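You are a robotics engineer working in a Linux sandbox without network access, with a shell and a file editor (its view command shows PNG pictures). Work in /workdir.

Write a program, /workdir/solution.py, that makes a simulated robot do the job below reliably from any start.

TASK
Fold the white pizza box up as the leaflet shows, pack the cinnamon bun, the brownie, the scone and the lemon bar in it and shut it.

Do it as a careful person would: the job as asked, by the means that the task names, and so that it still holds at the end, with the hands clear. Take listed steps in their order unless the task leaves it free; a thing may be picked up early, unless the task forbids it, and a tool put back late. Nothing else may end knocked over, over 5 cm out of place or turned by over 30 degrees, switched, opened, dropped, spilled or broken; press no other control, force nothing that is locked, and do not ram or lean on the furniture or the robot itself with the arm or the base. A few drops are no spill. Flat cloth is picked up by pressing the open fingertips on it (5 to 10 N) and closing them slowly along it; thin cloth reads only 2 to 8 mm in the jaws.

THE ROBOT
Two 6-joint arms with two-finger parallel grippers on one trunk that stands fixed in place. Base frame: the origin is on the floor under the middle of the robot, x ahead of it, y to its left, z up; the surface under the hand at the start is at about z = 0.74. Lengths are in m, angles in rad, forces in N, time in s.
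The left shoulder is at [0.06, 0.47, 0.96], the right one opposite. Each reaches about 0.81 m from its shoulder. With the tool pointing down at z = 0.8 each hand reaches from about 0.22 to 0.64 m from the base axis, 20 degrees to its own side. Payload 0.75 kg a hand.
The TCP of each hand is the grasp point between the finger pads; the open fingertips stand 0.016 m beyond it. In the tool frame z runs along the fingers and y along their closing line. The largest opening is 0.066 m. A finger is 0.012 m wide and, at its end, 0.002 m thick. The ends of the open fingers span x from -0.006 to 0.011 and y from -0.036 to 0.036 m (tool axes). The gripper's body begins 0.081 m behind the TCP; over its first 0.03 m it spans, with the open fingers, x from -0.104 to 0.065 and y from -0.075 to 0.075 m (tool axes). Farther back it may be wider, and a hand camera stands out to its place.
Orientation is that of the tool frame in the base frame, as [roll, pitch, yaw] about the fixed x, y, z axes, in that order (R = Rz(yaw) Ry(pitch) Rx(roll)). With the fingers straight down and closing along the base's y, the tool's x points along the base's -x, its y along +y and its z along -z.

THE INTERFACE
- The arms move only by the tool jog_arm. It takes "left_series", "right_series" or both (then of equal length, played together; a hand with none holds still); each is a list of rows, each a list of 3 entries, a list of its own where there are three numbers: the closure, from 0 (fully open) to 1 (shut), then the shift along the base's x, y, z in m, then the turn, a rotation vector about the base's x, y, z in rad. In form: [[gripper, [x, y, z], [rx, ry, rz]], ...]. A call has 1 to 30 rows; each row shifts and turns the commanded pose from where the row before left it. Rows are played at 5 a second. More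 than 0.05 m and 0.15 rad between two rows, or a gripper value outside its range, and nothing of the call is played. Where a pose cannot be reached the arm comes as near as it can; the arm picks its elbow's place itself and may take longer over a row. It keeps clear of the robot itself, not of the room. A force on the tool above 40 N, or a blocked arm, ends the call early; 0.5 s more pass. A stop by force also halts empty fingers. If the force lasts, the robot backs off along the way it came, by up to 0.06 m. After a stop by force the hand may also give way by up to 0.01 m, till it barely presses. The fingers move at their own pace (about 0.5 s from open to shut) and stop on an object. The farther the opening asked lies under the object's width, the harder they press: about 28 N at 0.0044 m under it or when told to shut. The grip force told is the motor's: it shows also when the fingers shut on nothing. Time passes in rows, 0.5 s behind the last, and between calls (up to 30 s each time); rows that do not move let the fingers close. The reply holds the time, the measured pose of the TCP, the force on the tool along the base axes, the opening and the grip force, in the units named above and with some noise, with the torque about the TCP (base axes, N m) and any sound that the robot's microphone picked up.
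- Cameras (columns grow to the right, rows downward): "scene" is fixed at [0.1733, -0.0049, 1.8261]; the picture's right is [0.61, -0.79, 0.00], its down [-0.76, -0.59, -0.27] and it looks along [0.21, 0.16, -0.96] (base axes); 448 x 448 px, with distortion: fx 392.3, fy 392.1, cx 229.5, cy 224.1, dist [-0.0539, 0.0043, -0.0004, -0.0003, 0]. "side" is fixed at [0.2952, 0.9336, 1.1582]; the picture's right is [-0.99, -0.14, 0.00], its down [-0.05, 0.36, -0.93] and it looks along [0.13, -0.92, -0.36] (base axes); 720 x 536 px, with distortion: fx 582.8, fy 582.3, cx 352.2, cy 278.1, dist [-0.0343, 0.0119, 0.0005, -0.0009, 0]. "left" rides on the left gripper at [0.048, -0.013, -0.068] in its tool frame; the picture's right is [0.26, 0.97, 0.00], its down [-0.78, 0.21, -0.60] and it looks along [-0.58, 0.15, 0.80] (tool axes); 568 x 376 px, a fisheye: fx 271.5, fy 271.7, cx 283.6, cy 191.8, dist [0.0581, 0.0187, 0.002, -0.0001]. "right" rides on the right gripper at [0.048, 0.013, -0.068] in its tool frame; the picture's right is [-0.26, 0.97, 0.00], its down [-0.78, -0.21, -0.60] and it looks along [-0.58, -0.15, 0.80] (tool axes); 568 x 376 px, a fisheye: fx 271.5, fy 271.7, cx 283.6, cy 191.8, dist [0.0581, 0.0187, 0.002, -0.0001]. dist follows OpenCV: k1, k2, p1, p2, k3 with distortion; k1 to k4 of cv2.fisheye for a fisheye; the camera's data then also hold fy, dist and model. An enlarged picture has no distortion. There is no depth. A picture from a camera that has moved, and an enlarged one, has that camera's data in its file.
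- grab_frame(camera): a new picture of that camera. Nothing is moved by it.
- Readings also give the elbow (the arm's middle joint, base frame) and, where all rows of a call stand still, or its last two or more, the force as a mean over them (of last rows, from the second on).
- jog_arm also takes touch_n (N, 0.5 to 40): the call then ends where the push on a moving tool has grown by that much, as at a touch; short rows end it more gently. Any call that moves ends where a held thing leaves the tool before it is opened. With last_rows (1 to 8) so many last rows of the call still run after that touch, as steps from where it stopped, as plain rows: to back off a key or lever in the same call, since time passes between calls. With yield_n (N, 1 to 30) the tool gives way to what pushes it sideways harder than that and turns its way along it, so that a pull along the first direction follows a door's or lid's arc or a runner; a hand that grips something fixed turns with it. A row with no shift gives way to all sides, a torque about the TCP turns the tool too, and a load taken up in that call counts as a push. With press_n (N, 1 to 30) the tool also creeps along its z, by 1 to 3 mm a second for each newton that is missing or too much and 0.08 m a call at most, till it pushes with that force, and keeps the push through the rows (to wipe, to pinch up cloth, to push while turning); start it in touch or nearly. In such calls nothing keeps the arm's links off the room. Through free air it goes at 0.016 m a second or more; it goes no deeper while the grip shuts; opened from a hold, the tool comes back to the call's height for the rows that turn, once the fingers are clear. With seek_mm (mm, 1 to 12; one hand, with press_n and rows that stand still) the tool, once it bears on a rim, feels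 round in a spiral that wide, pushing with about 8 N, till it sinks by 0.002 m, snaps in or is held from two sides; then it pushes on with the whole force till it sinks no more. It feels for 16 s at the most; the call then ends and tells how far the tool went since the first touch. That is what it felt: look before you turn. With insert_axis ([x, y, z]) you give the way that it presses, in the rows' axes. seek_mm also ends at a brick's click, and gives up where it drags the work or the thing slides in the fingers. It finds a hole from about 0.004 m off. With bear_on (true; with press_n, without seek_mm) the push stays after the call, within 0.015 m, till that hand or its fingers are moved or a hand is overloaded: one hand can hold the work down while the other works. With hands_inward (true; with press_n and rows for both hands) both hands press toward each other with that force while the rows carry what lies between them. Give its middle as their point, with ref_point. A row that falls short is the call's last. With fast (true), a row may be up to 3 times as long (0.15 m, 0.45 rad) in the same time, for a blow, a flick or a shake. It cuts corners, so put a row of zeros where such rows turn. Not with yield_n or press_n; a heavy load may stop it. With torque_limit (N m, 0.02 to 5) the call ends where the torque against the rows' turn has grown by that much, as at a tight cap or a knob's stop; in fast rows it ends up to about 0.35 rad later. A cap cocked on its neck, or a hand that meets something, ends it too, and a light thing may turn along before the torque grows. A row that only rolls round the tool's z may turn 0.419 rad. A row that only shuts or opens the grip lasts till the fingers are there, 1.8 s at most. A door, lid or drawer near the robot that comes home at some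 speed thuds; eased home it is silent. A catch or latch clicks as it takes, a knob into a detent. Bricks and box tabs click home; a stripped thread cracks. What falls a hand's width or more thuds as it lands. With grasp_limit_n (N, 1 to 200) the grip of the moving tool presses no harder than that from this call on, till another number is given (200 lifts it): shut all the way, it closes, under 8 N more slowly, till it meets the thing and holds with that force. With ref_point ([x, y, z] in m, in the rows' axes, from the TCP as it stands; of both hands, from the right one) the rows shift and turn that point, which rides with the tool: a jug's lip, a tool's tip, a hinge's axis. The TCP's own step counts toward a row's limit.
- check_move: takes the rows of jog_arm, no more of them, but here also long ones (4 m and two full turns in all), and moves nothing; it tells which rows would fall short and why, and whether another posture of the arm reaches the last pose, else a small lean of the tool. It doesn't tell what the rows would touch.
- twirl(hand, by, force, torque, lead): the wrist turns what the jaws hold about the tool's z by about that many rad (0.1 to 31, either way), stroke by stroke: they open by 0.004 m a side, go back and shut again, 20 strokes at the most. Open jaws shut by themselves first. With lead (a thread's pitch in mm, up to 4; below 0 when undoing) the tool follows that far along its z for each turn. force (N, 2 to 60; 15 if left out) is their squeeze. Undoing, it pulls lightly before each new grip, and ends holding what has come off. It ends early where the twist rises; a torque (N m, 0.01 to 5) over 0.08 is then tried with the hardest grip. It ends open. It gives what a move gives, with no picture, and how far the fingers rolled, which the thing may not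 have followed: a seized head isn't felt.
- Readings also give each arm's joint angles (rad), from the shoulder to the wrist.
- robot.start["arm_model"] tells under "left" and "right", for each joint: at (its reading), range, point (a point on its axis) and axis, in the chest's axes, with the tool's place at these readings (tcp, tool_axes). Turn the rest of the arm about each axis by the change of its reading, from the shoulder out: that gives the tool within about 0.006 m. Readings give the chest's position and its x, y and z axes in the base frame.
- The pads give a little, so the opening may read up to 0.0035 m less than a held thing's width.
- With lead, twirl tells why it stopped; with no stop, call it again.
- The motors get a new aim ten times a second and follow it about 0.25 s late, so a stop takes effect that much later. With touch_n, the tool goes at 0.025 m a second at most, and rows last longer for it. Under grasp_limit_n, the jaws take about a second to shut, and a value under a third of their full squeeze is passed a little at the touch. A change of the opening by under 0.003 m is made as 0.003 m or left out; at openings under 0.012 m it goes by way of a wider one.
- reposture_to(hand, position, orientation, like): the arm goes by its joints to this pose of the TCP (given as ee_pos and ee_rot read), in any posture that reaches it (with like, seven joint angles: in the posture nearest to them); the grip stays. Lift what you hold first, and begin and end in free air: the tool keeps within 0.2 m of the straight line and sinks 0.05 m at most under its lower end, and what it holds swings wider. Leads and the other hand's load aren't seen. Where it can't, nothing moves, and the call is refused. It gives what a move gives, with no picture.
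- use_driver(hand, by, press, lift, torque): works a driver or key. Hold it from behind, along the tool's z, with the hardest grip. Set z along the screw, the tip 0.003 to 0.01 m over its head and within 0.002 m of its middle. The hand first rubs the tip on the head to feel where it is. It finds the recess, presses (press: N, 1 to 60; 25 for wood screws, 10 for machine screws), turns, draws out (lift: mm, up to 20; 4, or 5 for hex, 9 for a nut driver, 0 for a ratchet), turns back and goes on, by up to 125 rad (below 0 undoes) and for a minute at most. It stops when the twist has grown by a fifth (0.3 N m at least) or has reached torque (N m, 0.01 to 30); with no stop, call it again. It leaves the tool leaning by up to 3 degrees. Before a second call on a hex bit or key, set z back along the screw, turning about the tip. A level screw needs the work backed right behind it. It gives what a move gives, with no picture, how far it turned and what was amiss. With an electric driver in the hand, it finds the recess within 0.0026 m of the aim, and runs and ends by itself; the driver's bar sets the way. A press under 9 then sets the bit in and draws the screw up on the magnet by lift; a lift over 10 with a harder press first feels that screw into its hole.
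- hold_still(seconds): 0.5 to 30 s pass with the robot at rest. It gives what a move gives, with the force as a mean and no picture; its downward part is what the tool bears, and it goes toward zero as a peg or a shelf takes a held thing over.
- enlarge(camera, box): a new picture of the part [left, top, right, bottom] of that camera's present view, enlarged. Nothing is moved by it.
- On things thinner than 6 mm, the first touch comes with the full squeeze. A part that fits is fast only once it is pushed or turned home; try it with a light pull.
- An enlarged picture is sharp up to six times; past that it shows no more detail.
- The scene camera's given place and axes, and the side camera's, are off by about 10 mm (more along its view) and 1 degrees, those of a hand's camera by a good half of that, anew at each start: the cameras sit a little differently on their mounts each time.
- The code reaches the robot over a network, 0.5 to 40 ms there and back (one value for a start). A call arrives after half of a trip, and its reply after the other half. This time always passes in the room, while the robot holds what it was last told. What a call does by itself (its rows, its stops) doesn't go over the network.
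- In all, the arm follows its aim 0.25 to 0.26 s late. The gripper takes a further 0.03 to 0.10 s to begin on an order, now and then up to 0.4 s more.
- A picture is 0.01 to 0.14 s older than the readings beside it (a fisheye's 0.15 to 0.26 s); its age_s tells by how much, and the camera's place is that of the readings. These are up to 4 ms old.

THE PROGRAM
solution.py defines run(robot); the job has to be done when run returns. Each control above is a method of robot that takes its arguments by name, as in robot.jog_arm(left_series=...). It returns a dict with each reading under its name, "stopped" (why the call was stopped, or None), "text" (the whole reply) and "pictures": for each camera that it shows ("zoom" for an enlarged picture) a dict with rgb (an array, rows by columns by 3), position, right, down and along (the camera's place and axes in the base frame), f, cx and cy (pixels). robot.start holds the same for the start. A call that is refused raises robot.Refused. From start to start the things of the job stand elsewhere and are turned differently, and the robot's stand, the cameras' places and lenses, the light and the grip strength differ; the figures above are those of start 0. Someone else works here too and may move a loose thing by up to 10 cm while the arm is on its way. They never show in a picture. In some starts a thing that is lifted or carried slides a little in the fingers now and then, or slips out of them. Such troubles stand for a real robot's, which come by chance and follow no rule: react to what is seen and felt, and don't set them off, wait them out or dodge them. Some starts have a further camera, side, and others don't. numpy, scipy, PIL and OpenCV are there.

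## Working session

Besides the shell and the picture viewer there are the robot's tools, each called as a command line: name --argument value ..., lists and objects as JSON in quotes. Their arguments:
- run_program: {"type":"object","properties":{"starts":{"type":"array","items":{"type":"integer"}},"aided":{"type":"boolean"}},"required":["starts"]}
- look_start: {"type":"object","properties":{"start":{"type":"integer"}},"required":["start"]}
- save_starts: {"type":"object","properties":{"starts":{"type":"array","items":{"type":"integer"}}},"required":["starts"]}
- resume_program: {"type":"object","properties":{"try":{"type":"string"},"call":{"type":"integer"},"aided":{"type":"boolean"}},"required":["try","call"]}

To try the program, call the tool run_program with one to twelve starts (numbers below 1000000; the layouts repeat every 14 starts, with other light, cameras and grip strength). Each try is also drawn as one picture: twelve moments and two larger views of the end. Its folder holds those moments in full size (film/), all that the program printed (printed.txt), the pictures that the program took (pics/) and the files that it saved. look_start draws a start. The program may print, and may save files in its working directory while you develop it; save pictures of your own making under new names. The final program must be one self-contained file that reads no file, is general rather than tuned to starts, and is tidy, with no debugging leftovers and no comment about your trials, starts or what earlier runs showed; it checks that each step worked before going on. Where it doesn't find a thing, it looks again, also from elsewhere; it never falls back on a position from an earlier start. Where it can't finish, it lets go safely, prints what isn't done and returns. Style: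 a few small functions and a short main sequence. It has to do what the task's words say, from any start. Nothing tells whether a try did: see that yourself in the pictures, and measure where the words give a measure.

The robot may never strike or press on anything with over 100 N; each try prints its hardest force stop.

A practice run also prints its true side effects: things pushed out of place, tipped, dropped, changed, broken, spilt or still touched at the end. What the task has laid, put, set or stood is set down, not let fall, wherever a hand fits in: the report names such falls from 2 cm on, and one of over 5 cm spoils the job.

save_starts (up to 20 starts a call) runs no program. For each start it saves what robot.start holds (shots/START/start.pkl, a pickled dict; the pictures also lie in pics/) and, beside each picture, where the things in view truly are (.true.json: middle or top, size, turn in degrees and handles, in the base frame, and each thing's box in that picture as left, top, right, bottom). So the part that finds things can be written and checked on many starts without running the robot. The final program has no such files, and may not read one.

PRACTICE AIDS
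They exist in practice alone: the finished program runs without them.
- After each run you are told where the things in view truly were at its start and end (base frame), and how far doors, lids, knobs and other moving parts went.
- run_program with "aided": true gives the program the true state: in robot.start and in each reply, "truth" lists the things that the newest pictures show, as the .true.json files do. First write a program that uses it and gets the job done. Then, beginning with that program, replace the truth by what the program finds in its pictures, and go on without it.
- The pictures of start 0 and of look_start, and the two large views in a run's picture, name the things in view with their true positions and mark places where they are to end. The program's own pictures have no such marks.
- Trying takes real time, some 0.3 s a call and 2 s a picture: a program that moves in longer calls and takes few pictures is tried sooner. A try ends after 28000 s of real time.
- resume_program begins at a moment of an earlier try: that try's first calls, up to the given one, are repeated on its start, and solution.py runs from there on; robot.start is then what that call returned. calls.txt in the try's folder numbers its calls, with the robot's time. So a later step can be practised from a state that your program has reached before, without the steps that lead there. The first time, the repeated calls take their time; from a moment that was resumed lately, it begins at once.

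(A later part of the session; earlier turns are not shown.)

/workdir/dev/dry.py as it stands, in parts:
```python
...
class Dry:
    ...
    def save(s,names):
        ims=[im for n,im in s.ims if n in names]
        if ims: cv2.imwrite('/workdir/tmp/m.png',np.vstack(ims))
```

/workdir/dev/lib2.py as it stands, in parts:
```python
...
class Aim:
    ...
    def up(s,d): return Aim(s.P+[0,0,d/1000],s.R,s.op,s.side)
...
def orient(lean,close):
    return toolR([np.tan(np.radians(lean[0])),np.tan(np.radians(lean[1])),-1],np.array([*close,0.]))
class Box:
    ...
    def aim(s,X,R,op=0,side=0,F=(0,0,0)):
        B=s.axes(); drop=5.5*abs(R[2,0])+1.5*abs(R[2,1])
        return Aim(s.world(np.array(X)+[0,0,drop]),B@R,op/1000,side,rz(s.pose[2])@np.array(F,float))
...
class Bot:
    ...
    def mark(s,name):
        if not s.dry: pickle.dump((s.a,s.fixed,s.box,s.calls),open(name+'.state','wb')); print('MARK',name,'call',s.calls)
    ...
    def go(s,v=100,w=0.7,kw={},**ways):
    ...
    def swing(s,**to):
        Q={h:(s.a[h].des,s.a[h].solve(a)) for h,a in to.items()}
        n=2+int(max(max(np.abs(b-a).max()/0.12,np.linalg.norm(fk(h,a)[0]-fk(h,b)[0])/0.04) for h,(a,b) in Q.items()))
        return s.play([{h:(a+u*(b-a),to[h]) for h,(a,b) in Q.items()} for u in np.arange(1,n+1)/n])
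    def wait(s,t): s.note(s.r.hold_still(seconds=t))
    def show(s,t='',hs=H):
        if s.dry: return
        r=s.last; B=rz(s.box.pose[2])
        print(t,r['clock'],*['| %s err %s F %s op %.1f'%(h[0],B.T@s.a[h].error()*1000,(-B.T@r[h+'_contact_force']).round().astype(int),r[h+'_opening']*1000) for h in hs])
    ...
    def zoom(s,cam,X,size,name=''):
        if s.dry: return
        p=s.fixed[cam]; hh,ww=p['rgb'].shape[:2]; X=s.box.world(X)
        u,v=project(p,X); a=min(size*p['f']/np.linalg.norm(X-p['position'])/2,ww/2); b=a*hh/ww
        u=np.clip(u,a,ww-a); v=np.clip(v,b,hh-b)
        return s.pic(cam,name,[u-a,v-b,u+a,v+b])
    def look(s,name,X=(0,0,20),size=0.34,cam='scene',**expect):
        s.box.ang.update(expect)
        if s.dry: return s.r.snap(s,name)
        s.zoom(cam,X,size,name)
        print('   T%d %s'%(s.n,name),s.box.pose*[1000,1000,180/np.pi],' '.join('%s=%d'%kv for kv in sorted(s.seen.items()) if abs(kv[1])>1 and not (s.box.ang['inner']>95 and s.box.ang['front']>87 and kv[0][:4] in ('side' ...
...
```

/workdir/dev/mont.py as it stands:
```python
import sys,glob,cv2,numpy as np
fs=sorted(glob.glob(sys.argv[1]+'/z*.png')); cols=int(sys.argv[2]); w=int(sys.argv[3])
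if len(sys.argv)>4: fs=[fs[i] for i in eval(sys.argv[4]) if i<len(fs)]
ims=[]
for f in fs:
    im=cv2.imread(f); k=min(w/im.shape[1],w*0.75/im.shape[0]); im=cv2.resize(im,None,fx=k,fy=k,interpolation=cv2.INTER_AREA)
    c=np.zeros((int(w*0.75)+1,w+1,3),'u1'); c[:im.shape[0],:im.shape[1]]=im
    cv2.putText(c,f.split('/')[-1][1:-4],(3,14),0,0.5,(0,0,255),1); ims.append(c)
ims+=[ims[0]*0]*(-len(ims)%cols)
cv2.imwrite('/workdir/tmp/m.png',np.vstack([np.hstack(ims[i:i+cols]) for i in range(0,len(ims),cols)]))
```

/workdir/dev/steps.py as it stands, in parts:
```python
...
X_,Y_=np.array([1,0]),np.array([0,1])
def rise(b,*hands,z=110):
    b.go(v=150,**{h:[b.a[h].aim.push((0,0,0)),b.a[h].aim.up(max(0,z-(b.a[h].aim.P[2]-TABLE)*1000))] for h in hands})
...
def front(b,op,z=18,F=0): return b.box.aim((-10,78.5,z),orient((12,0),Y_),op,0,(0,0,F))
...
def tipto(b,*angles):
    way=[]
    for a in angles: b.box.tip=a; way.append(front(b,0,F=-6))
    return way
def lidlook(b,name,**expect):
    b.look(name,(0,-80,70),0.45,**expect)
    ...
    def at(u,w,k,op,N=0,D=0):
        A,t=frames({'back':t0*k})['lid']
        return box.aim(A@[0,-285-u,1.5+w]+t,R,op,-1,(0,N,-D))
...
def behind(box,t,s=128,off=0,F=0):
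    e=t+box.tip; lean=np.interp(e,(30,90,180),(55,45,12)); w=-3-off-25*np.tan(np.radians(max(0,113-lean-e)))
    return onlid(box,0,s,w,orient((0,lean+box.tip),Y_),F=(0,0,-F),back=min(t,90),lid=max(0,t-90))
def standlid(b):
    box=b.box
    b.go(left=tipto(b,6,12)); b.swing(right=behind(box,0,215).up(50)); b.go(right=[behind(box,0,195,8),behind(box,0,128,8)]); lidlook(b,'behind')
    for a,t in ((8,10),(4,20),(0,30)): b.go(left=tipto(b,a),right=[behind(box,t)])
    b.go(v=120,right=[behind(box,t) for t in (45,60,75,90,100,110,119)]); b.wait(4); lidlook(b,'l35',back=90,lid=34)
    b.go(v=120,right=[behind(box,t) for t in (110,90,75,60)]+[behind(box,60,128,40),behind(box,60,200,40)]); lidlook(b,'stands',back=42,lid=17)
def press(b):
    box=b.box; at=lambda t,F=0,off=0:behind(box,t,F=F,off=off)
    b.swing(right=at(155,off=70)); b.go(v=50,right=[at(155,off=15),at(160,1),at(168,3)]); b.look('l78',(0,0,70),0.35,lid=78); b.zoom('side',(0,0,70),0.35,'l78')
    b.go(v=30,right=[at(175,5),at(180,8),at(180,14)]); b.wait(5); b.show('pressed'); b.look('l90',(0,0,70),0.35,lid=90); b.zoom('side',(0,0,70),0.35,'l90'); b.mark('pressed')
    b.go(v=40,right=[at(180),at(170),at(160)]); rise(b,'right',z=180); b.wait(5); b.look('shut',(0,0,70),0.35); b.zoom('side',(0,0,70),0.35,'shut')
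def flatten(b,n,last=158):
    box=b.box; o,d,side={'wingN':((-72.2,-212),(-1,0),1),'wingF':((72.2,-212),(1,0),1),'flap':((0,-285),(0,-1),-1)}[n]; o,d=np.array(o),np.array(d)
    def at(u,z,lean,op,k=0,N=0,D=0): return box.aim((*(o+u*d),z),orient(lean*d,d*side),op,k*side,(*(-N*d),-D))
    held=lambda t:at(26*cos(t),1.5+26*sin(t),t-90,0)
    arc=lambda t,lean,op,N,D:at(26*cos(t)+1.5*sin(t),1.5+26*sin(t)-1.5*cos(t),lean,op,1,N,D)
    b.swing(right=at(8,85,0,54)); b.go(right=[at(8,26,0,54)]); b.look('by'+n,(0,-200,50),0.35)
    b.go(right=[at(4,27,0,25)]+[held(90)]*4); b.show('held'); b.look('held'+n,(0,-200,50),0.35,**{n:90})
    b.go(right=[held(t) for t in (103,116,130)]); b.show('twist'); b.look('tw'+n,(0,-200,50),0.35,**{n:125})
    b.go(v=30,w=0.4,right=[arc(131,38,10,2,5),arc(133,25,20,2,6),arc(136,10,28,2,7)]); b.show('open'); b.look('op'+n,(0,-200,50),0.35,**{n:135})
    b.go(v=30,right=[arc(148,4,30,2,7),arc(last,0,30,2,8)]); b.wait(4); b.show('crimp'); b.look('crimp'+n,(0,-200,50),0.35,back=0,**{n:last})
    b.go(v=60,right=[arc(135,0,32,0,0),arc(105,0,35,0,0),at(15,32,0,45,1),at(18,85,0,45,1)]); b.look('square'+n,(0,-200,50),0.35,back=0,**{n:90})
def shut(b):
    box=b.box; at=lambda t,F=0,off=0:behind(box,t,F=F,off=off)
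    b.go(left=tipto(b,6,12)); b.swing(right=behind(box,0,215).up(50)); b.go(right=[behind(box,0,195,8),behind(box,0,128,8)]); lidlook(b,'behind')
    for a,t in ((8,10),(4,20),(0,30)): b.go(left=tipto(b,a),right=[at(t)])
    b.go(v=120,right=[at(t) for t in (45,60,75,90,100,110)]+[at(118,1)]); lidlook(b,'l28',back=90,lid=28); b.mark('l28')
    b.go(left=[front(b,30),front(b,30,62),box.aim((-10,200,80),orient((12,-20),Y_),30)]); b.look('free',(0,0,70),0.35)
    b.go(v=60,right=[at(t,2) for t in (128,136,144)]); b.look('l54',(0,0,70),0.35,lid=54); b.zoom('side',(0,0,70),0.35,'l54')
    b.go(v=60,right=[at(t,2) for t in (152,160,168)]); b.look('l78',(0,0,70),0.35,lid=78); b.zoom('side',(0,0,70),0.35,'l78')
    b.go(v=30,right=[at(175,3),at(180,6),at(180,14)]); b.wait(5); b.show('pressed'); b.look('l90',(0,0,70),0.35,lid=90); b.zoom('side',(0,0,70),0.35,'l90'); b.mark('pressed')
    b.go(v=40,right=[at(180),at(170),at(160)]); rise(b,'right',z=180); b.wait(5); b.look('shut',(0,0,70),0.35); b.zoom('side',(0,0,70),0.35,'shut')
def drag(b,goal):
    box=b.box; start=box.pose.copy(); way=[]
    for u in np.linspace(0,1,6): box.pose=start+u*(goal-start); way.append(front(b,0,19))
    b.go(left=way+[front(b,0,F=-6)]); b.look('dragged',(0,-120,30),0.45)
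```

```bash
cd /workdir; python3 dev/mont.py runs/050_start1 3 530 "[2,3,5,7,8,9]"; ls runs/050_start1/film
```

```text
00_386s.png
01_386s.png
02_386s.png
03_407s.png
04_407s.png
05_407s.png
06_407s.png
07_407s.png
08_407s.png
09_426s.png
10_426s.png
11_426s.png
```

View /workdir/tmp/m.png

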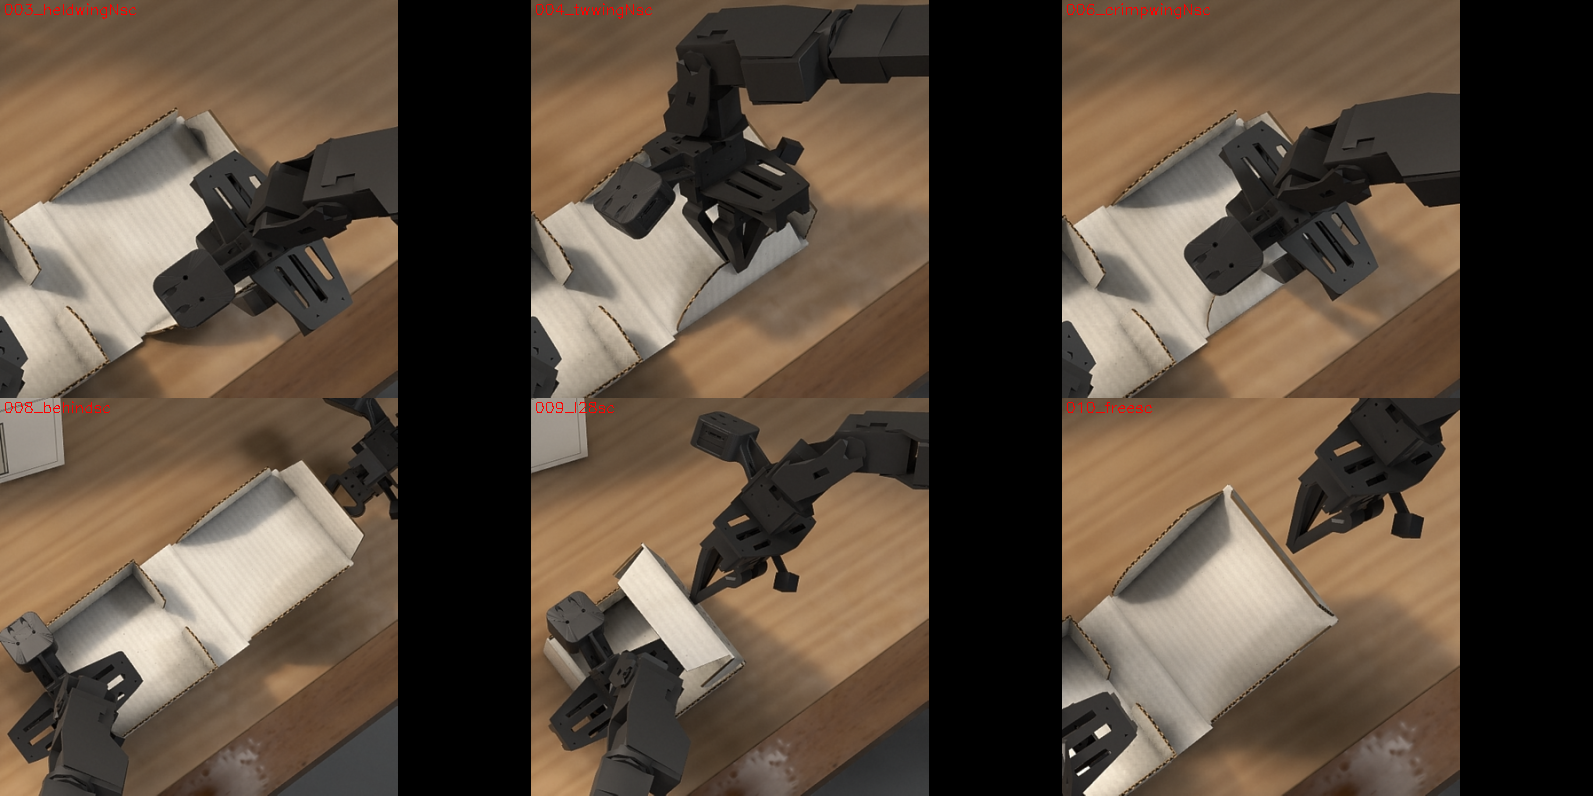

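```bash
cd /workdir; python3 - <<'E'
s=open('dev/steps.py').read()
i=s.index('def shut('); j=s.index('def drag(',i)
s=s[:i]+'''def standlid(b):
    box=b.box
    b.go(right=[b.R.aim.up(40)]); b.swing(right=behind(box,0,230,-110)); b.go(left=tipto(b,6,12),right=[behind(box,0,215,-20)]); b.go(right=[behind(box,0,195,8),behind(box,0,128,8)]); lidlook(b,'behind')
    for a,t in ((8,10),(4,20),(0,30)): b.go(left=tipto(b,a),right=[behind(box,t)])
    b.go(v=120,right=[behind(box,t) for t in (45,60,75,90,100,112)]); b.wait(3)
    b.go(v=120,right=[behind(box,t) for t in (90,75,60,45)]+[behind(box,45,128,35),behind(box,45,200,35)])
    b.go(left=[front(b,30),front(b,30,80)]); lidlook(b,'stands',back=42,lid=8)
def shut(b):
    box=b.box; at=lambda t,F=0,off=0:behind(box,t,F=F,off=off); t0=box.ang['back']+0.7*box.ang['lid']
    rim=lambda z,F=0,Y=83:box.aim((0,Y,z),orient((0,-30),X_),50,0,(0,0,-F))
    b.go(left=[rim(85),rim(56),rim(51,9)],right=[behind(box,t0,200,30),at(t0,off=25)]); b.show('rim'); b.look('rim',(0,0,70),0.45)
    b.go(v=120,right=[at(t) for t in np.linspace(t0,90,4)]+[at(100),at(110),at(120)]); b.show('l30'); lidlook(b,'l30',back=90,lid=30); b.mark('l30')
    b.go(v=60,right=[at(t,1) for t in (128,136,144,152)]); b.look('l62',(0,0,70),0.35,lid=62); b.zoom('side',(0,0,70),0.35,'l62'); b.mark('l62')
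    b.go(left=[rim(56),rim(70,0,110),rim(80,0,170)]); b.look('free',(0,0,70),0.35)
    b.go(v=40,right=[at(t,2) for t in (160,168)]); b.look('l78',(0,0,70),0.35,lid=78); b.zoom('side',(0,0,70),0.35,'l78')
    b.go(v=30,right=[at(175,3),at(180,6),at(180,14)]); b.wait(5); b.show('pressed'); b.look('l90',(0,0,70),0.35,lid=90); b.zoom('side',(0,0,70),0.35,'l90'); b.mark('pressed')
    b.go(v=40,right=[at(180),at(170),at(160)]); b.look('eased',(0,0,70),0.35);  rise(b,'right',z=180); b.wait(5); b.look('shut',(0,0,70),0.35); b.zoom('side',(0,0,70),0.35,'shut')
'''+s[j:]
s=s.replace("b.go(right=[at(4,27,0,25)]+[held(90)]*4)","b.go(right=[at(4,27,0,25)]+[held(90)]*4,kw=dict(grasp_limit_n=200))")
open('dev/steps.py','w').write(s)
E
cat > tmp/d3.py <<'E'
import sys; sys.path.append('/workdir/dev')
from dry import *
from steps import *
r=Dry(); b=Bot(r,'/workdir/runs/050_start1/wN.state')
for h,a in b.a.items(): r.st[h+'_joint angles']=np.insert(a.des*SG[h],2,0)
try:
    flatten(b,'flap',176); standlid(b); shut(b)
finally: r.save(sys.argv[1:])
E
python3 tmp/d3.py  | sed 's/l:0:f+.\(earNf\|front\)[^ ]* //' | tail -11
cat > solution.py <<'E'
import sys; sys.path.append('/workdir/dev')
from steps import *
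def run(robot):
    b=Bot(robot,'/workdir/runs/050_start1/wN.state')
    flatten(b,'flap',176); b.mark('flap'); standlid(b); b.mark('stands'); shut(b)
E
```

```text
squareflap xmax 525  14s  | l el1.06 p1.10 r-1.0..-1.0 r el1.99 p0.66 r0.4..0.4 | r:
behind   xmax 524  19s 29:rail/table | l el1.06 p0.77 r-1.0..-0.9 r el1.96 p0.89 r-1.1..0.4 | r:4:f+/flap,4:f+/lid
stands   xmax 523  30s  | l el1.05 p0.82 r-1.0..-1.0 r el1.72 p0.80 r-1.0..0.2 | l: r:
rim      xmax 524  34s  | l el1.12 p0.74 r-0.9..1.2 r el2.10 p1.02 r-0.8..-0.7 | l:1:f+/front,1:f+/rim,1:f-/front,1:f-/rim,4:f+/inner,4:f-/inner r:
l30      xmax 527  36s  | l el1.41 p0.78 r1.2..1.2 r el1.65 p0.80 r-0.7..0.3 | l:1:f+/front,1:f+/rim,1:f-/front,1:f-/rim,4:f+/inner,4:f-/inner r:1:f+/lid,2:f-/lid
l62      xmax 528  38s 1:d405/rail | l el1.41 p0.78 r1.2..1.2 r el1.37 p0.81 r0.3..0.6 | l:1:f+/front,1:f+/rim,1:f-/front,1:f-/rim,4:f+/inner,4:f-/inner r:1:f+/lid,1:f-/lid
free     xmax 528  39s 1:d405/rail | l el1.41 p0.78 r1.2..1.4 r el1.37 p0.89 r0.6..0.6 | l: r:1:f+/lid,1:f-/lid
l78      xmax 529  41s  | l el1.68 p0.79 r1.4..1.4 r el1.24 p0.90 r0.7..0.7 | l: r:1:f-/lid,2:f+/lid
l90      xmax 529  47s  | l el1.68 p0.79 r1.4..1.4 r el1.16 p0.96 r0.8..0.8 | l: r:1:f+/lid,1:f-/lid
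eased    xmax 529  49s  | l el1.68 p0.79 r1.4..1.4 r el1.16 p0.92 r0.7..0.8 | l: r:
shut     xmax 529  55s  | l el1.68 p0.79 r1.4..1.4 r el1.18 p0.92 r0.7..0.8 | l: r:
```

resume_program --try "050_start1" --call 236 --aided true

```text
start 1: the program ran to its end; ended at 481 s after 49 calls; force stops 0; side effects: none; picture: runs/051_start1/film.png
truly, at the start (base frame, m): white pizza box middle [0.39, 0.006, 0.741], turned 180.0 degrees; cinnamon bun middle [0.442, 0.301, 0.762], turned 17.0 degrees; white pizza box inside top [0.39, 0.004, 0.743], turned 180.0 degrees; brownie middle [0.356, 0.277, 0.761], turned 23.0 degrees; scone middle [0.328, 0.365, 0.763], turned 37.0 degrees; lemon bar middle [0.414, 0.39, 0.76], turned 102.0 degrees; white pizza box right side middle [0.287, 0.006, 0.741], turned to -0.0 degrees (shut 90.0, open 0.0); white pizza box right back ear middle [0.287, -0.101, 0.741], turned to 0.0 degrees (shut 90.0, open 0.0); white pizza box right front ear middle [0.288, 0.114, 0.741], turned to -0.0 degrees (shut 90.0, open 0.0); white pizza box back wall middle [0.389, -0.101, 0.741], turned to -0.0 degrees (shut 90.0, open 0.0); white pizza box front wall middle [0.39, 0.113, 0.741], turned to -0.0 degrees (shut 90.0, open 0.0); white pizza box wall top middle [0.39, 0.142, 0.741], turned to -0.0 degrees (shut 90.0, open 0.0); white pizza box right lid wing middle [0.298, -0.206, 0.741], turned to 0.0 degrees (shut 90.0, open 0.0); white pizza box left side middle [0.492, 0.006, 0.741], turned to -0.0 degrees (shut 90.0, open 0.0); white pizza box inner wall middle [0.39, 0.171, 0.741], turned to 0.0 degrees (shut 90.0, open 0.0); white pizza box lid middle [0.389, -0.203, 0.741], turned to 0.0 degrees (shut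 90.0, open 0.0)
truly, at the end (base frame, m): white pizza box middle [0.399, -0.044, 0.741], turned -179.0 degrees; cinnamon bun middle [0.442, 0.301, 0.762], turned 17.0 degrees; white pizza box inside top [0.399, -0.046, 0.743], turned -179.0 degrees; brownie middle [0.356, 0.277, 0.761], turned 23.0 degrees; scone middle [0.328, 0.365, 0.763], turned 37.0 degrees; lemon bar middle [0.414, 0.39, 0.76], turned 102.0 degrees; white pizza box lid flap middle [0.4, -0.101, 0.919], turned to 101.5 degrees (shut 90.0, open 0.0); white pizza box wall top middle [0.398, 0.034, 0.793], turned to 81.6 degrees (shut 90.0, open 0.0); white pizza box front wall middle [0.397, 0.038, 0.767], turned to 89.5 degrees (shut 90.0, open 0.0); white pizza box inner wall middle [0.398, 0.031, 0.768], turned to 97.5 degrees (shut 90.0, open 0.0); white pizza box right front ear middle [0.35, 0.033, 0.767], turned to 89.6 degrees (shut 90.0, open 0.0); white pizza box lid middle [0.401, -0.139, 0.855], turned to 54.5 degrees (shut 90.0, open 0.0); white pizza box left lid wing middle [0.472, -0.118, 0.853], turned to 90.4 degrees (shut 90.0, open 0.0); white pizza box right lid wing middle [0.328, -0.121, 0.853], turned to 87.9 degrees (shut 90.0, open 0.0); white pizza box left side middle [0.476, -0.043, 0.767], turned to 89.5 degrees (shut 90.0, open 0.0); white pizza box right side middle [0.322, -0.046, 0.767], turned to 89.5 degrees (shut 90.0, open 0.0)
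truly, parts that move: white pizza box right side turns from 90 (shut) to 0 (open) degrees: -0 at the start, -0 to 89.5 on the way, 89.5 at the end; white pizza box right back ear turns from 90 (shut) to 0 (open) degrees: 0 at the start, 0 to 87.7 on the way, 87.7 at the end; white pizza box right front ear turns from 90 (shut) to 0 (open) degrees: -0 at the start, -0 to 89.7 on the way, 89.6 at the end; white pizza box back wall turns from 90 (shut) to 0 (open) degrees: -0 at the start, -0 to 1.8 on the way, -0 at the end; white pizza box front wall turns from 90 (shut) to 0 (open) degrees: -0 at the start, -0 to 90.2 on the way, 89.5 at the end; white pizza box wall top turns from 90 (shut) to 0 (open) degrees: -0 at the start, -0 to 82.3 on the way, 81.6 at the end; white pizza box right lid wing turns from 90 (shut) to 0 (open) degrees: 0 at the start, 0 to 152.5 on the way, 87.9 at the end; white pizza box left side turns from 90 (shut) to 0 (open) degrees: -0 at the start, -0 to 89.5 on the way, 89.5 at the end
   T1 byflap [406.9 -66.2  -0.8] flap=91 wingF=90 wingN=87 
held 415.6 | l err [-0.2  2.8 -1.8] F [  2  -3 -11] op 8.3 | r err [1.3 0.1 2.7] F [ 5  3 -1] op 1.8
   T2 heldflap [406.9 -66.1  -0.8] flap=89 lid=-1 wingF=90 wingN=87 ~back=1 
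twist 417.4 | l err [-0.2  2.8 -1.8] F [ 2 -2 -9] op 8.3 | r err [ 0.3 -0.8  2.5] F [ 4  4 -2] op 1.8
   T3 twflap [406.8 -66.1  -0.9] flap=128 lid=-1 wingF=90 wingN=87 ~back=1 
open 419.8 | l err [-0.7  3.5 -2.9] F [  2  -3 -10] op 8.3 | r err [-2.9 -0.5 -1.9] F [-4 -1  2] op 27.8
   T4 opflap [406.8 -66.2  -1. ] flap=139 lid=-1 wingF=90 wingN=87 
crimp 425.5 | l err [-0.5  3.2 -2.9] F [  1  -2 -10] op 8.3 | r err [-2.8 -1.9  1.2] F [  0   3 -20] op 31.5
   T5 crimpflap [406.7 -66.2  -1. ] flap=172 wingF=90 wingN=87 
   T6 squareflap [406.8 -66.2  -1. ] flap=101 wingF=90 wingN=87 
MARK flap call 250
   T7 behind [405.2 -62.6  -0.5] flap=101 wingF=90 wingN=87 ~back=1 tip 11
   T8 stands [405.9 -60.   -0.2] flap=101 lid=6 wingF=90 wingN=87 ~back=39 
MARK stands call 263
rim 454.4 | l err [-2.3  4.2 -4.3] F [  3  -3 -13] op 49.9 | r err [0.6 1.1 1.1] F [-2  1 -2] op 0.0
   T9 rim [405.9 -60.   -0.2] flap=101 lid=6 wingF=90 wingN=87 ~back=39 
l30 457.8 | l err [-2.3  4.2 -4.3] F [  2  -2 -13] op 49.7 | r err [ 3.4 -1.9  2.9] F [4 5 0] op 0.0
   T10 l30 [406.  -59.7  -0.2] flap=101 lid=27 wingF=90 wingN=87 ~back=90 
MARK l30 call 267
   T11 l62 [406.  -59.8  -0.2] flap=101 lid=59 wingF=90 wingN=87 ~back=90 
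MARK l62 call 270
   T13 free [404.1 -51.8  -0. ] flap=101 lid=58 wingF=90 wingN=87 ~back=90 
   T14 l78 [402.8 -46.9   0.6] flap=101 lid=75 wingF=90 wingN=87 ~back=90 
pressed 471.5 | l err [-1.3  1.3  1.8] F [-4  3  2] op 49.9 | r err [-0.5 -5.1 -7.9] F [ -3  -3 -16] op 0.0
   T16 l90 [399.4 -45.8   0.9] flap=103 lid=92 wingF=90 wingN=88 ~back=90 
MARK pressed call 279
   T18 eased [399.  -44.7   1. ] flap=101 lid=74 wingF=90 wingN=87 ~back=85 
   T19 shut [399.1 -44.4   1.1] flap=101 lid=54 wingF=90 wingN=87 ~back=49
```

```bash
cd /workdir; ls; ls dev; wc -l dev/*.py; cat solution.py; ls runs | tail -5; ls runs/051_start1 runs/051_start1/film
```

```text
dev
pics
runs
shots
solution.py
start0
tmp
__pycache__
an1.py
an2.py
an3.py
an4.py
an5.py
an6.py
blank.py
cam.py
clear.py
dry.py
geom0.py
geom1.py
kin.py
lib0.py
lib1.py
lib2.py
model.py
mont.py
plot.py
steps.py
tops.py
trueposes.npy
   20 dev/an1.py
   43 dev/an2.py
   46 dev/an3.py
   36 dev/an4.py
   21 dev/an5.py
   17 dev/an6.py
   33 dev/blank.py
   37 dev/cam.py
   68 dev/clear.py
   24 dev/dry.py
   27 dev/geom0.py
   18 dev/geom1.py
   35 dev/kin.py
   48 dev/lib0.py
  111 dev/lib1.py
  157 dev/lib2.py
   31 dev/model.py
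   10 dev/mont.py
   10 dev/plot.py
  234 dev/steps.py
   17 dev/tops.py
 1043 total
import sys; sys.path.append('/workdir/dev')
from steps import *
def run(robot):
    b=Bot(robot,'/workdir/runs/050_start1/wN.state')
    flatten(b,'flap',176); b.mark('flap'); standlid(b); b.mark('stands'); shut(b)
047_start1
048_start1
049_start1
050_start1
051_start1
runs/051_start1:
001_byflapsc.pkl
002_heldflapsc.pkl
003_twflapsc.pkl
004_opflapsc.pkl
005_crimpflapsc.pkl
006_squareflapsc.pkl
007_behindsc.pkl
008_standssc.pkl
009_rimsc.pkl
010_l30sc.pkl
011_l62sc.pkl
012_l62si.pkl
013_freesc.pkl
014_l78sc.pkl
015_l78si.pkl
016_l90sc.pkl
017_l90si.pkl
018_easedsc.pkl
019_shutsc.pkl
020_shutsi.pkl
calls.txt
film
film.png
flap.state
l30.state
l62.state
pics
pressed.state
printed.txt
solution.py
stands.state
z001_byflapsc.png
z002_heldflapsc.png
z003_twflapsc.png
z004_opflapsc.png
z005_crimpflapsc.png
z006_squareflapsc.png
z007_behindsc.png
z008_standssc.png
z009_rimsc.png
z010_l30sc.png
z011_l62sc.png
z012_l62si.png
z013_freesc.png
z014_l78sc.png
z015_l78si.png
z016_l90sc.png
z017_l90si.png
z018_easedsc.png
z019_shutsc.png
z020_shutsi.png

runs/051_start1/film:
00_386s.png
01_386s.png
02_407s.png
03_407s.png
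04_428s.png
05_428s.png
06_454s.png
07_454s.png
08_481s.png
09_481s.png
10_481s.png
11_481s.png
```

```bash
cd /workdir; cat dev/lib2.py
```

```text
import numpy as np, cv2, pickle, time, re
from scipy.optimize import least_squares
from kin import *
from cam import *
from model import *
np.set_printoptions(linewidth=200,suppress=True,precision=1)
H=('left','right')
FRIC=np.array([3,14,11,4,3,7])*1e-3; KJ=np.array([80,220,200,65,100,30.]); SAG=np.array([0,2.7,2.5,15,11,0])*1e-3
CAL1={'left':([-19.2,10.6,-9.9,66.1,-52.0,-25.4],[-11.5,-3.7,-1.2,1.9,-5.9,-0.8]),'right':([-19.3,5.2,1.8,49.3,22.8,-8.5],[3.6,-0.8,-4.3,2.7,-12.2,-0.8])}
class Unreachable(Exception): pass
def grav(h,q):
    p,R,P,A=chain(h,q); e,w=P[2],P[3]; t=np.zeros(6)
    for c,u,m in zip([(SH[h]+e)/2,(e+w)/2,w+R[:,2]*0.1-R[:,0]*0.02],[2,4,6],[0.8,0.9,0.85]): t[:u]+=np.cross(A[:u],c-P[:u])[:,2]*m*9.81
    return t
def tipof(op,side=0): return np.array([0.004,side*op/2,0.016])
class Aim:
    """a fingertip (side: -1, 1; 0: between them) at P, base frame"""
    def __init__(s,P,R,op,side=0,F=(0,0,0)): s.P,s.R,s.op,s.side,s.F=np.array(P,float),R,op,side,np.array(F,float)
    def tcp(s): return s.P-s.R@tipof(s.op,s.side)
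    def toward(s,o,u):
        return Aim(s.P+u*(o.P-s.P),rv(u*lg(o.R@s.R.T))@s.R,s.op+u*(o.op-s.op),s.side+u*(o.side-s.side),s.F+u*(o.F-s.F))
    def up(s,d): return Aim(s.P+[0,0,d/1000],s.R,s.op,s.side)
    def push(s,F): return Aim(s.P,s.R,s.op,s.side,F)
def orient(lean,close):
    return toolR([np.tan(np.radians(lean[0])),np.tan(np.radians(lean[1])),-1],np.array([*close,0.]))
class Box:
    tip=0.
    def __init__(s,pose): s.pose=np.array(pose,float); s.ang={n:0. for n in PANELS}
    def axes(s): return rz(s.pose[2])@rx(-np.radians(s.tip))
    def world(s,X): return ((np.array(X,float)-[0,83,0])@s.axes().T+rz(s.pose[2])@[0,83,0])/1000+[s.pose[0],s.pose[1],TABLE]
    def aim(s,X,R,op=0,side=0,F=(0,0,0)):
        B=s.axes(); drop=5.5*abs(R[2,0])+1.5*abs(R[2,1])
        return Aim(s.world(np.array(X)+[0,0,drop]),B@R,op/1000,side,rz(s.pose[2])@np.array(F,float))
class Arm:
    def __init__(s,h,r):
        s.h=h; s.off=np.array(CAL1[h][0])/1e3; s.base=np.array(CAL1[h][1])/1e3
        s.base[2]+={'left':0.001,'right':0.003}[h]
        s.q=joints(r,h); s.dir=np.zeros(6); s.reset(pose(r,h),r[h+'_opening'])
    def reset(s,cmd,op):
        s.cmd=cmd; s.des=s.q.copy(); s.sent=s.q.copy(); p,R=s.true(); s.aim=Aim(p+R@tipof(op),R,op)
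    def true(s,q=None):
        p,R=fk(s.h,(s.q if q is None else q)+s.off); B=rv(s.base[3:])
        return SH[s.h]+B@(p-SH[s.h])+s.base[:3],B@R
    def solve(s,a):
        B=rv(s.base[3:]); q=ik(s.h,SH[s.h]+B.T@(a.tcp()-s.base[:3]-SH[s.h]),B.T@a.R)
        if q is None or (q-s.off<LO).any() or (q-s.off>HI).any() or q[2]-s.off[2]<0.42: raise Unreachable('%s hand, %s %s'%(s.h,a.P*1000,q if q is None else q.round(2).tolist()))
        return q-s.off
    def command(s,q,a):
        want=q+jac(s.h,q).T@np.r_[a.F,np.cross(a.R@tipof(a.op,a.side),a.F)]/KJ
        s.dir=np.clip(s.dir+(want-s.sent)/0.001,-1,1); s.sent=want; s.des=q; s.aim=a
        return fk(s.h,want+FRIC*s.dir+SAG*grav(s.h,q))
    def guess(s,r):
        return fk(s.h,s.q+SAG*grav(s.h,s.q)-jac(s.h,s.q).T@np.r_[r[s.h+'_contact_force'],r[s.h+'_torque']]/KJ)
    def error(s):
        p,R=s.true(); return p+R@tipof(s.aim.op,s.aim.side)-s.aim.P
class Bot:
    def __init__(s,robot,resume=None,calls=0):
        s.r=robot; s.last=robot.start; s.n=0; s.calls=0; s.dry=type(robot).__name__=='Dry'
        if resume: s.a,s.fixed,s.box,s.calls=pickle.load(open(resume,'rb'))
        else:
            s.a={h:Arm(h,s.last) for h in H}; s.fixed={c:robot.start['pictures'].get(c) for c in ('scene','side')}; s.box=Box([0.3897,0.0061,0])
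        s.L,s.R=s.a['left'],s.a['right']
    def mark(s,name):
        if not s.dry: pickle.dump((s.a,s.fixed,s.box,s.calls),open(name+'.state','wb')); print('MARK',name,'call',s.calls)
    def note(s,r):
        s.last=r; s.calls+=1
        for h,a in s.a.items(): a.q=joints(r,h)
        for l in r['text'].split('\n'):
            if l and not l.startswith(('clock','left_','right_','chest','left joints','right joints','stops so far')): print('  >>',r['clock'],l[:150])
        return r
    def sync(s,h,q):
        p,R=fk(h,q)
        s.note(s.r.reposture_to(hand=h,position=p.tolist(),orientation=Rot.from_matrix(R).as_euler('xyz').tolist(),like=np.insert(q*SG[h],2,0).tolist()))
        s.a[h].reset((p,R),s.a[h].aim.op)
    def play(s,steps,**kw):
        poses={h:[] for h in steps[0]}
        for st in steps:
            for h,(q,a) in st.items(): poses[h].append((*s.a[h].command(q,a),a.op))
            if s.dry: s.r.see(s)
        while True:
            rows={h:[] for h in poses}; at={h:s.a[h].cmd for h in poses}; index=[]
            for k in range(len(next(iter(poses.values())))):
                mv={h:(P[k][0]-at[h][0],lg(P[k][1]@at[h][1].T)) for h,P in poses.items()}
                n=1+int(max(max(np.linalg.norm(d)/0.049,np.linalg.norm(t)/0.147) for d,t in mv.values()))
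                if len(index)+n>30: break
                index+=[k]*n; at={h:P[k][:2] for h,P in poses.items()}
                for h,(d,t) in mv.items(): rows[h]+=[[float(np.clip(1-poses[h][k][2]/0.066,0,1)),(d/n).tolist(),(t/n).tolist()]]*n
            for h in poses: s.a[h].cmd=at[h]
            r=s.note(s.r.jog_arm(**{h+'_series':x for h,x in rows.items()},**kw))
            poses_left=index[-1]+1
            if r['stopped']:
                if 'left the tool' not in r['stopped']:
                    for h,a in s.a.items(): a.reset(a.guess(r),a.aim.op)
                    return r['stopped']
                poses_left=index[int(re.search(r'stopped in row (\d+)',r['text'])[1])-1]
                for h,a in s.a.items():
                    poses.setdefault(h,[(*a.cmd,a.aim.op)]*len(next(iter(poses.values())))); a.cmd=a.guess(r)
            poses={h:P[poses_left:] for h,P in poses.items()}
            if not next(iter(poses.values())): return None
    def go(s,v=100,w=0.7,kw={},**ways):
        steps=[]; at={h:s.a[h].aim for h in ways}
        for k in range(max(map(len,ways.values()))):
            to={h:x[min(k,len(x)-1)] for h,x in ways.items()}
            n=int(np.ceil(max(max(np.linalg.norm(b.tcp()-at[h].tcp())*5000/v,np.linalg.norm(lg(b.R@at[h].R.T))*5/w,abs(b.op-at[h].op)/0.022,np.linalg.norm(b.F-at[h].F)/5,0.5) for h,b in to.items())))
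            for u in np.arange(1,n+1)/n:
                mid={h:at[h].toward(b,u) for h,b in to.items()}
                steps.append({h:(s.a[h].solve(a),a) for h,a in mid.items()})
            at=to
        return s.play(steps,**kw)
    def swing(s,**to):
        Q={h:(s.a[h].des,s.a[h].solve(a)) for h,a in to.items()}
        n=2+int(max(max(np.abs(b-a).max()/0.12,np.linalg.norm(fk(h,a)[0]-fk(h,b)[0])/0.04) for h,(a,b) in Q.items()))
        return s.play([{h:(a+u*(b-a),to[h]) for h,(a,b) in Q.items()} for u in np.arange(1,n+1)/n])
    def wait(s,t): s.note(s.r.hold_still(seconds=t))
    def show(s,t='',hs=H):
        if s.dry: return
        r=s.last; B=rz(s.box.pose[2])
        print(t,r['clock'],*['| %s err %s F %s op %.1f'%(h[0],B.T@s.a[h].error()*1000,(-B.T@r[h+'_contact_force']).round().astype(int),r[h+'_opening']*1000) for h in hs])
    def pic(s,cam,name='',box=None):
        r=s.r.enlarge(camera=cam,box=[int(b) for b in box]) if box is not None else s.r.grab_frame(camera=cam)
        p=r['pictures']['zoom' if box is not None else cam]; s.calls+=1
        s.n+=1; name='%03d_%s%s'%(s.n,name,cam[:2])
        cv2.imwrite('z'+name+'.png',p['rgb'][:,:,::-1])
        s.absorb(r.get('truth') or [])
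        pickle.dump(dict(p=p,cam=cam,q={h:a.q for h,a in s.a.items()},op={h:s.last[h+'_opening'] for h in H},truth=r.get('truth'),pose=s.box.pose,ang=s.box.ang),open(name+'.pkl','wb'))
        return p
    def absorb(s,T):
        obs={}; s.seen={}; box=s.box; yaw=None
        for t in T:
            n=NAMES.get(t['name'][16:])
            if n: box.ang[n]=t['now']; obs[n]=t['centre']; s.seen[n]=t['now']
            elif t['name']=='white pizza box': obs['floor']=t['centre']; s.tilt=t['tilt']; yaw=t['yaw']
        if not obs: return
        free=[n for n in ('back','lid') if n not in obs and set(obs)&{'lid','flap','wingN','wingF'}]
        y0=box.pose[2]+(0 if yaw is None else (np.radians(yaw-180)-box.pose[2]+np.pi)%(2*np.pi)-np.pi)
        x0=np.r_[box.pose[:2],y0,box.tip,[box.ang[n] for n in free]]; locked=box.ang['inner']>85
        def res(x):
            box.pose=x[:3]; box.tip=x[3]*locked; box.ang.update(zip(free,x[4:])); F=frames(box.ang); e=[]
            for n in obs:
                if n=='floor' or PANELS[n][0] in obs or PANELS[n][0] in ('floor','back','lid'):
                    P=np.array(PANELS[n][3]); e+=list((box.world(F[n][0]@np.r_[(P.min(0)+P.max(0))/2,1.5]+F[n][1])-obs[n])[:2+locked])
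            return np.r_[e,(x-x0)*np.r_[[0.001 if yaw else 1]*2,0.08,1e-6 if yaw else 1e-2,[1e-5]*len(free)]]
        res(least_squares(res,x0,bounds=(x0-np.r_[1,1,1,60,[95]*len(free)],x0+np.r_[1,1,1,60,[95]*len(free)]),loss='soft_l1',f_scale=0.0005,x_scale=np.r_[.01,.01,.1,10,[10]*len(free)]).x)
        for n in free: s.seen['~'+n]=box.ang[n]
    def zoom(s,cam,X,size,name=''):
        if s.dry: return
        p=s.fixed[cam]; hh,ww=p['rgb'].shape[:2]; X=s.box.world(X)
        u,v=project(p,X); a=min(size*p['f']/np.linalg.norm(X-p['position'])/2,ww/2); b=a*hh/ww
        u=np.clip(u,a,ww-a); v=np.clip(v,b,hh-b)
        return s.pic(cam,name,[u-a,v-b,u+a,v+b])
    def look(s,name,X=(0,0,20),size=0.34,cam='scene',**expect):
        s.box.ang.update(expect)
        if s.dry: return s.r.snap(s,name)
        s.zoom(cam,X,size,name)
        print('   T%d %s'%(s.n,name),s.box.pose*[1000,1000,180/np.pi],' '.join('%s=%d'%kv for kv in sorted(s.seen.items()) if abs(kv[1])>1 and not (s.box.ang['inner']>95 and s.box.ang['front']>87 and kv[0][:4] in ('side','fron','inne','rim','earN','earF') and 86<kv[1]+9*(kv[0]=='rim')-9*(kv[0]=='inner')<92)),'tip %d'%s.box.tip if abs(s.box.tip)>1 else '')
    def park(s):
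        for h in H: s.sync(h,np.array([0.5*(1 if h=='right' else -1),-0.1,1.7,0,1.3,0]))
```

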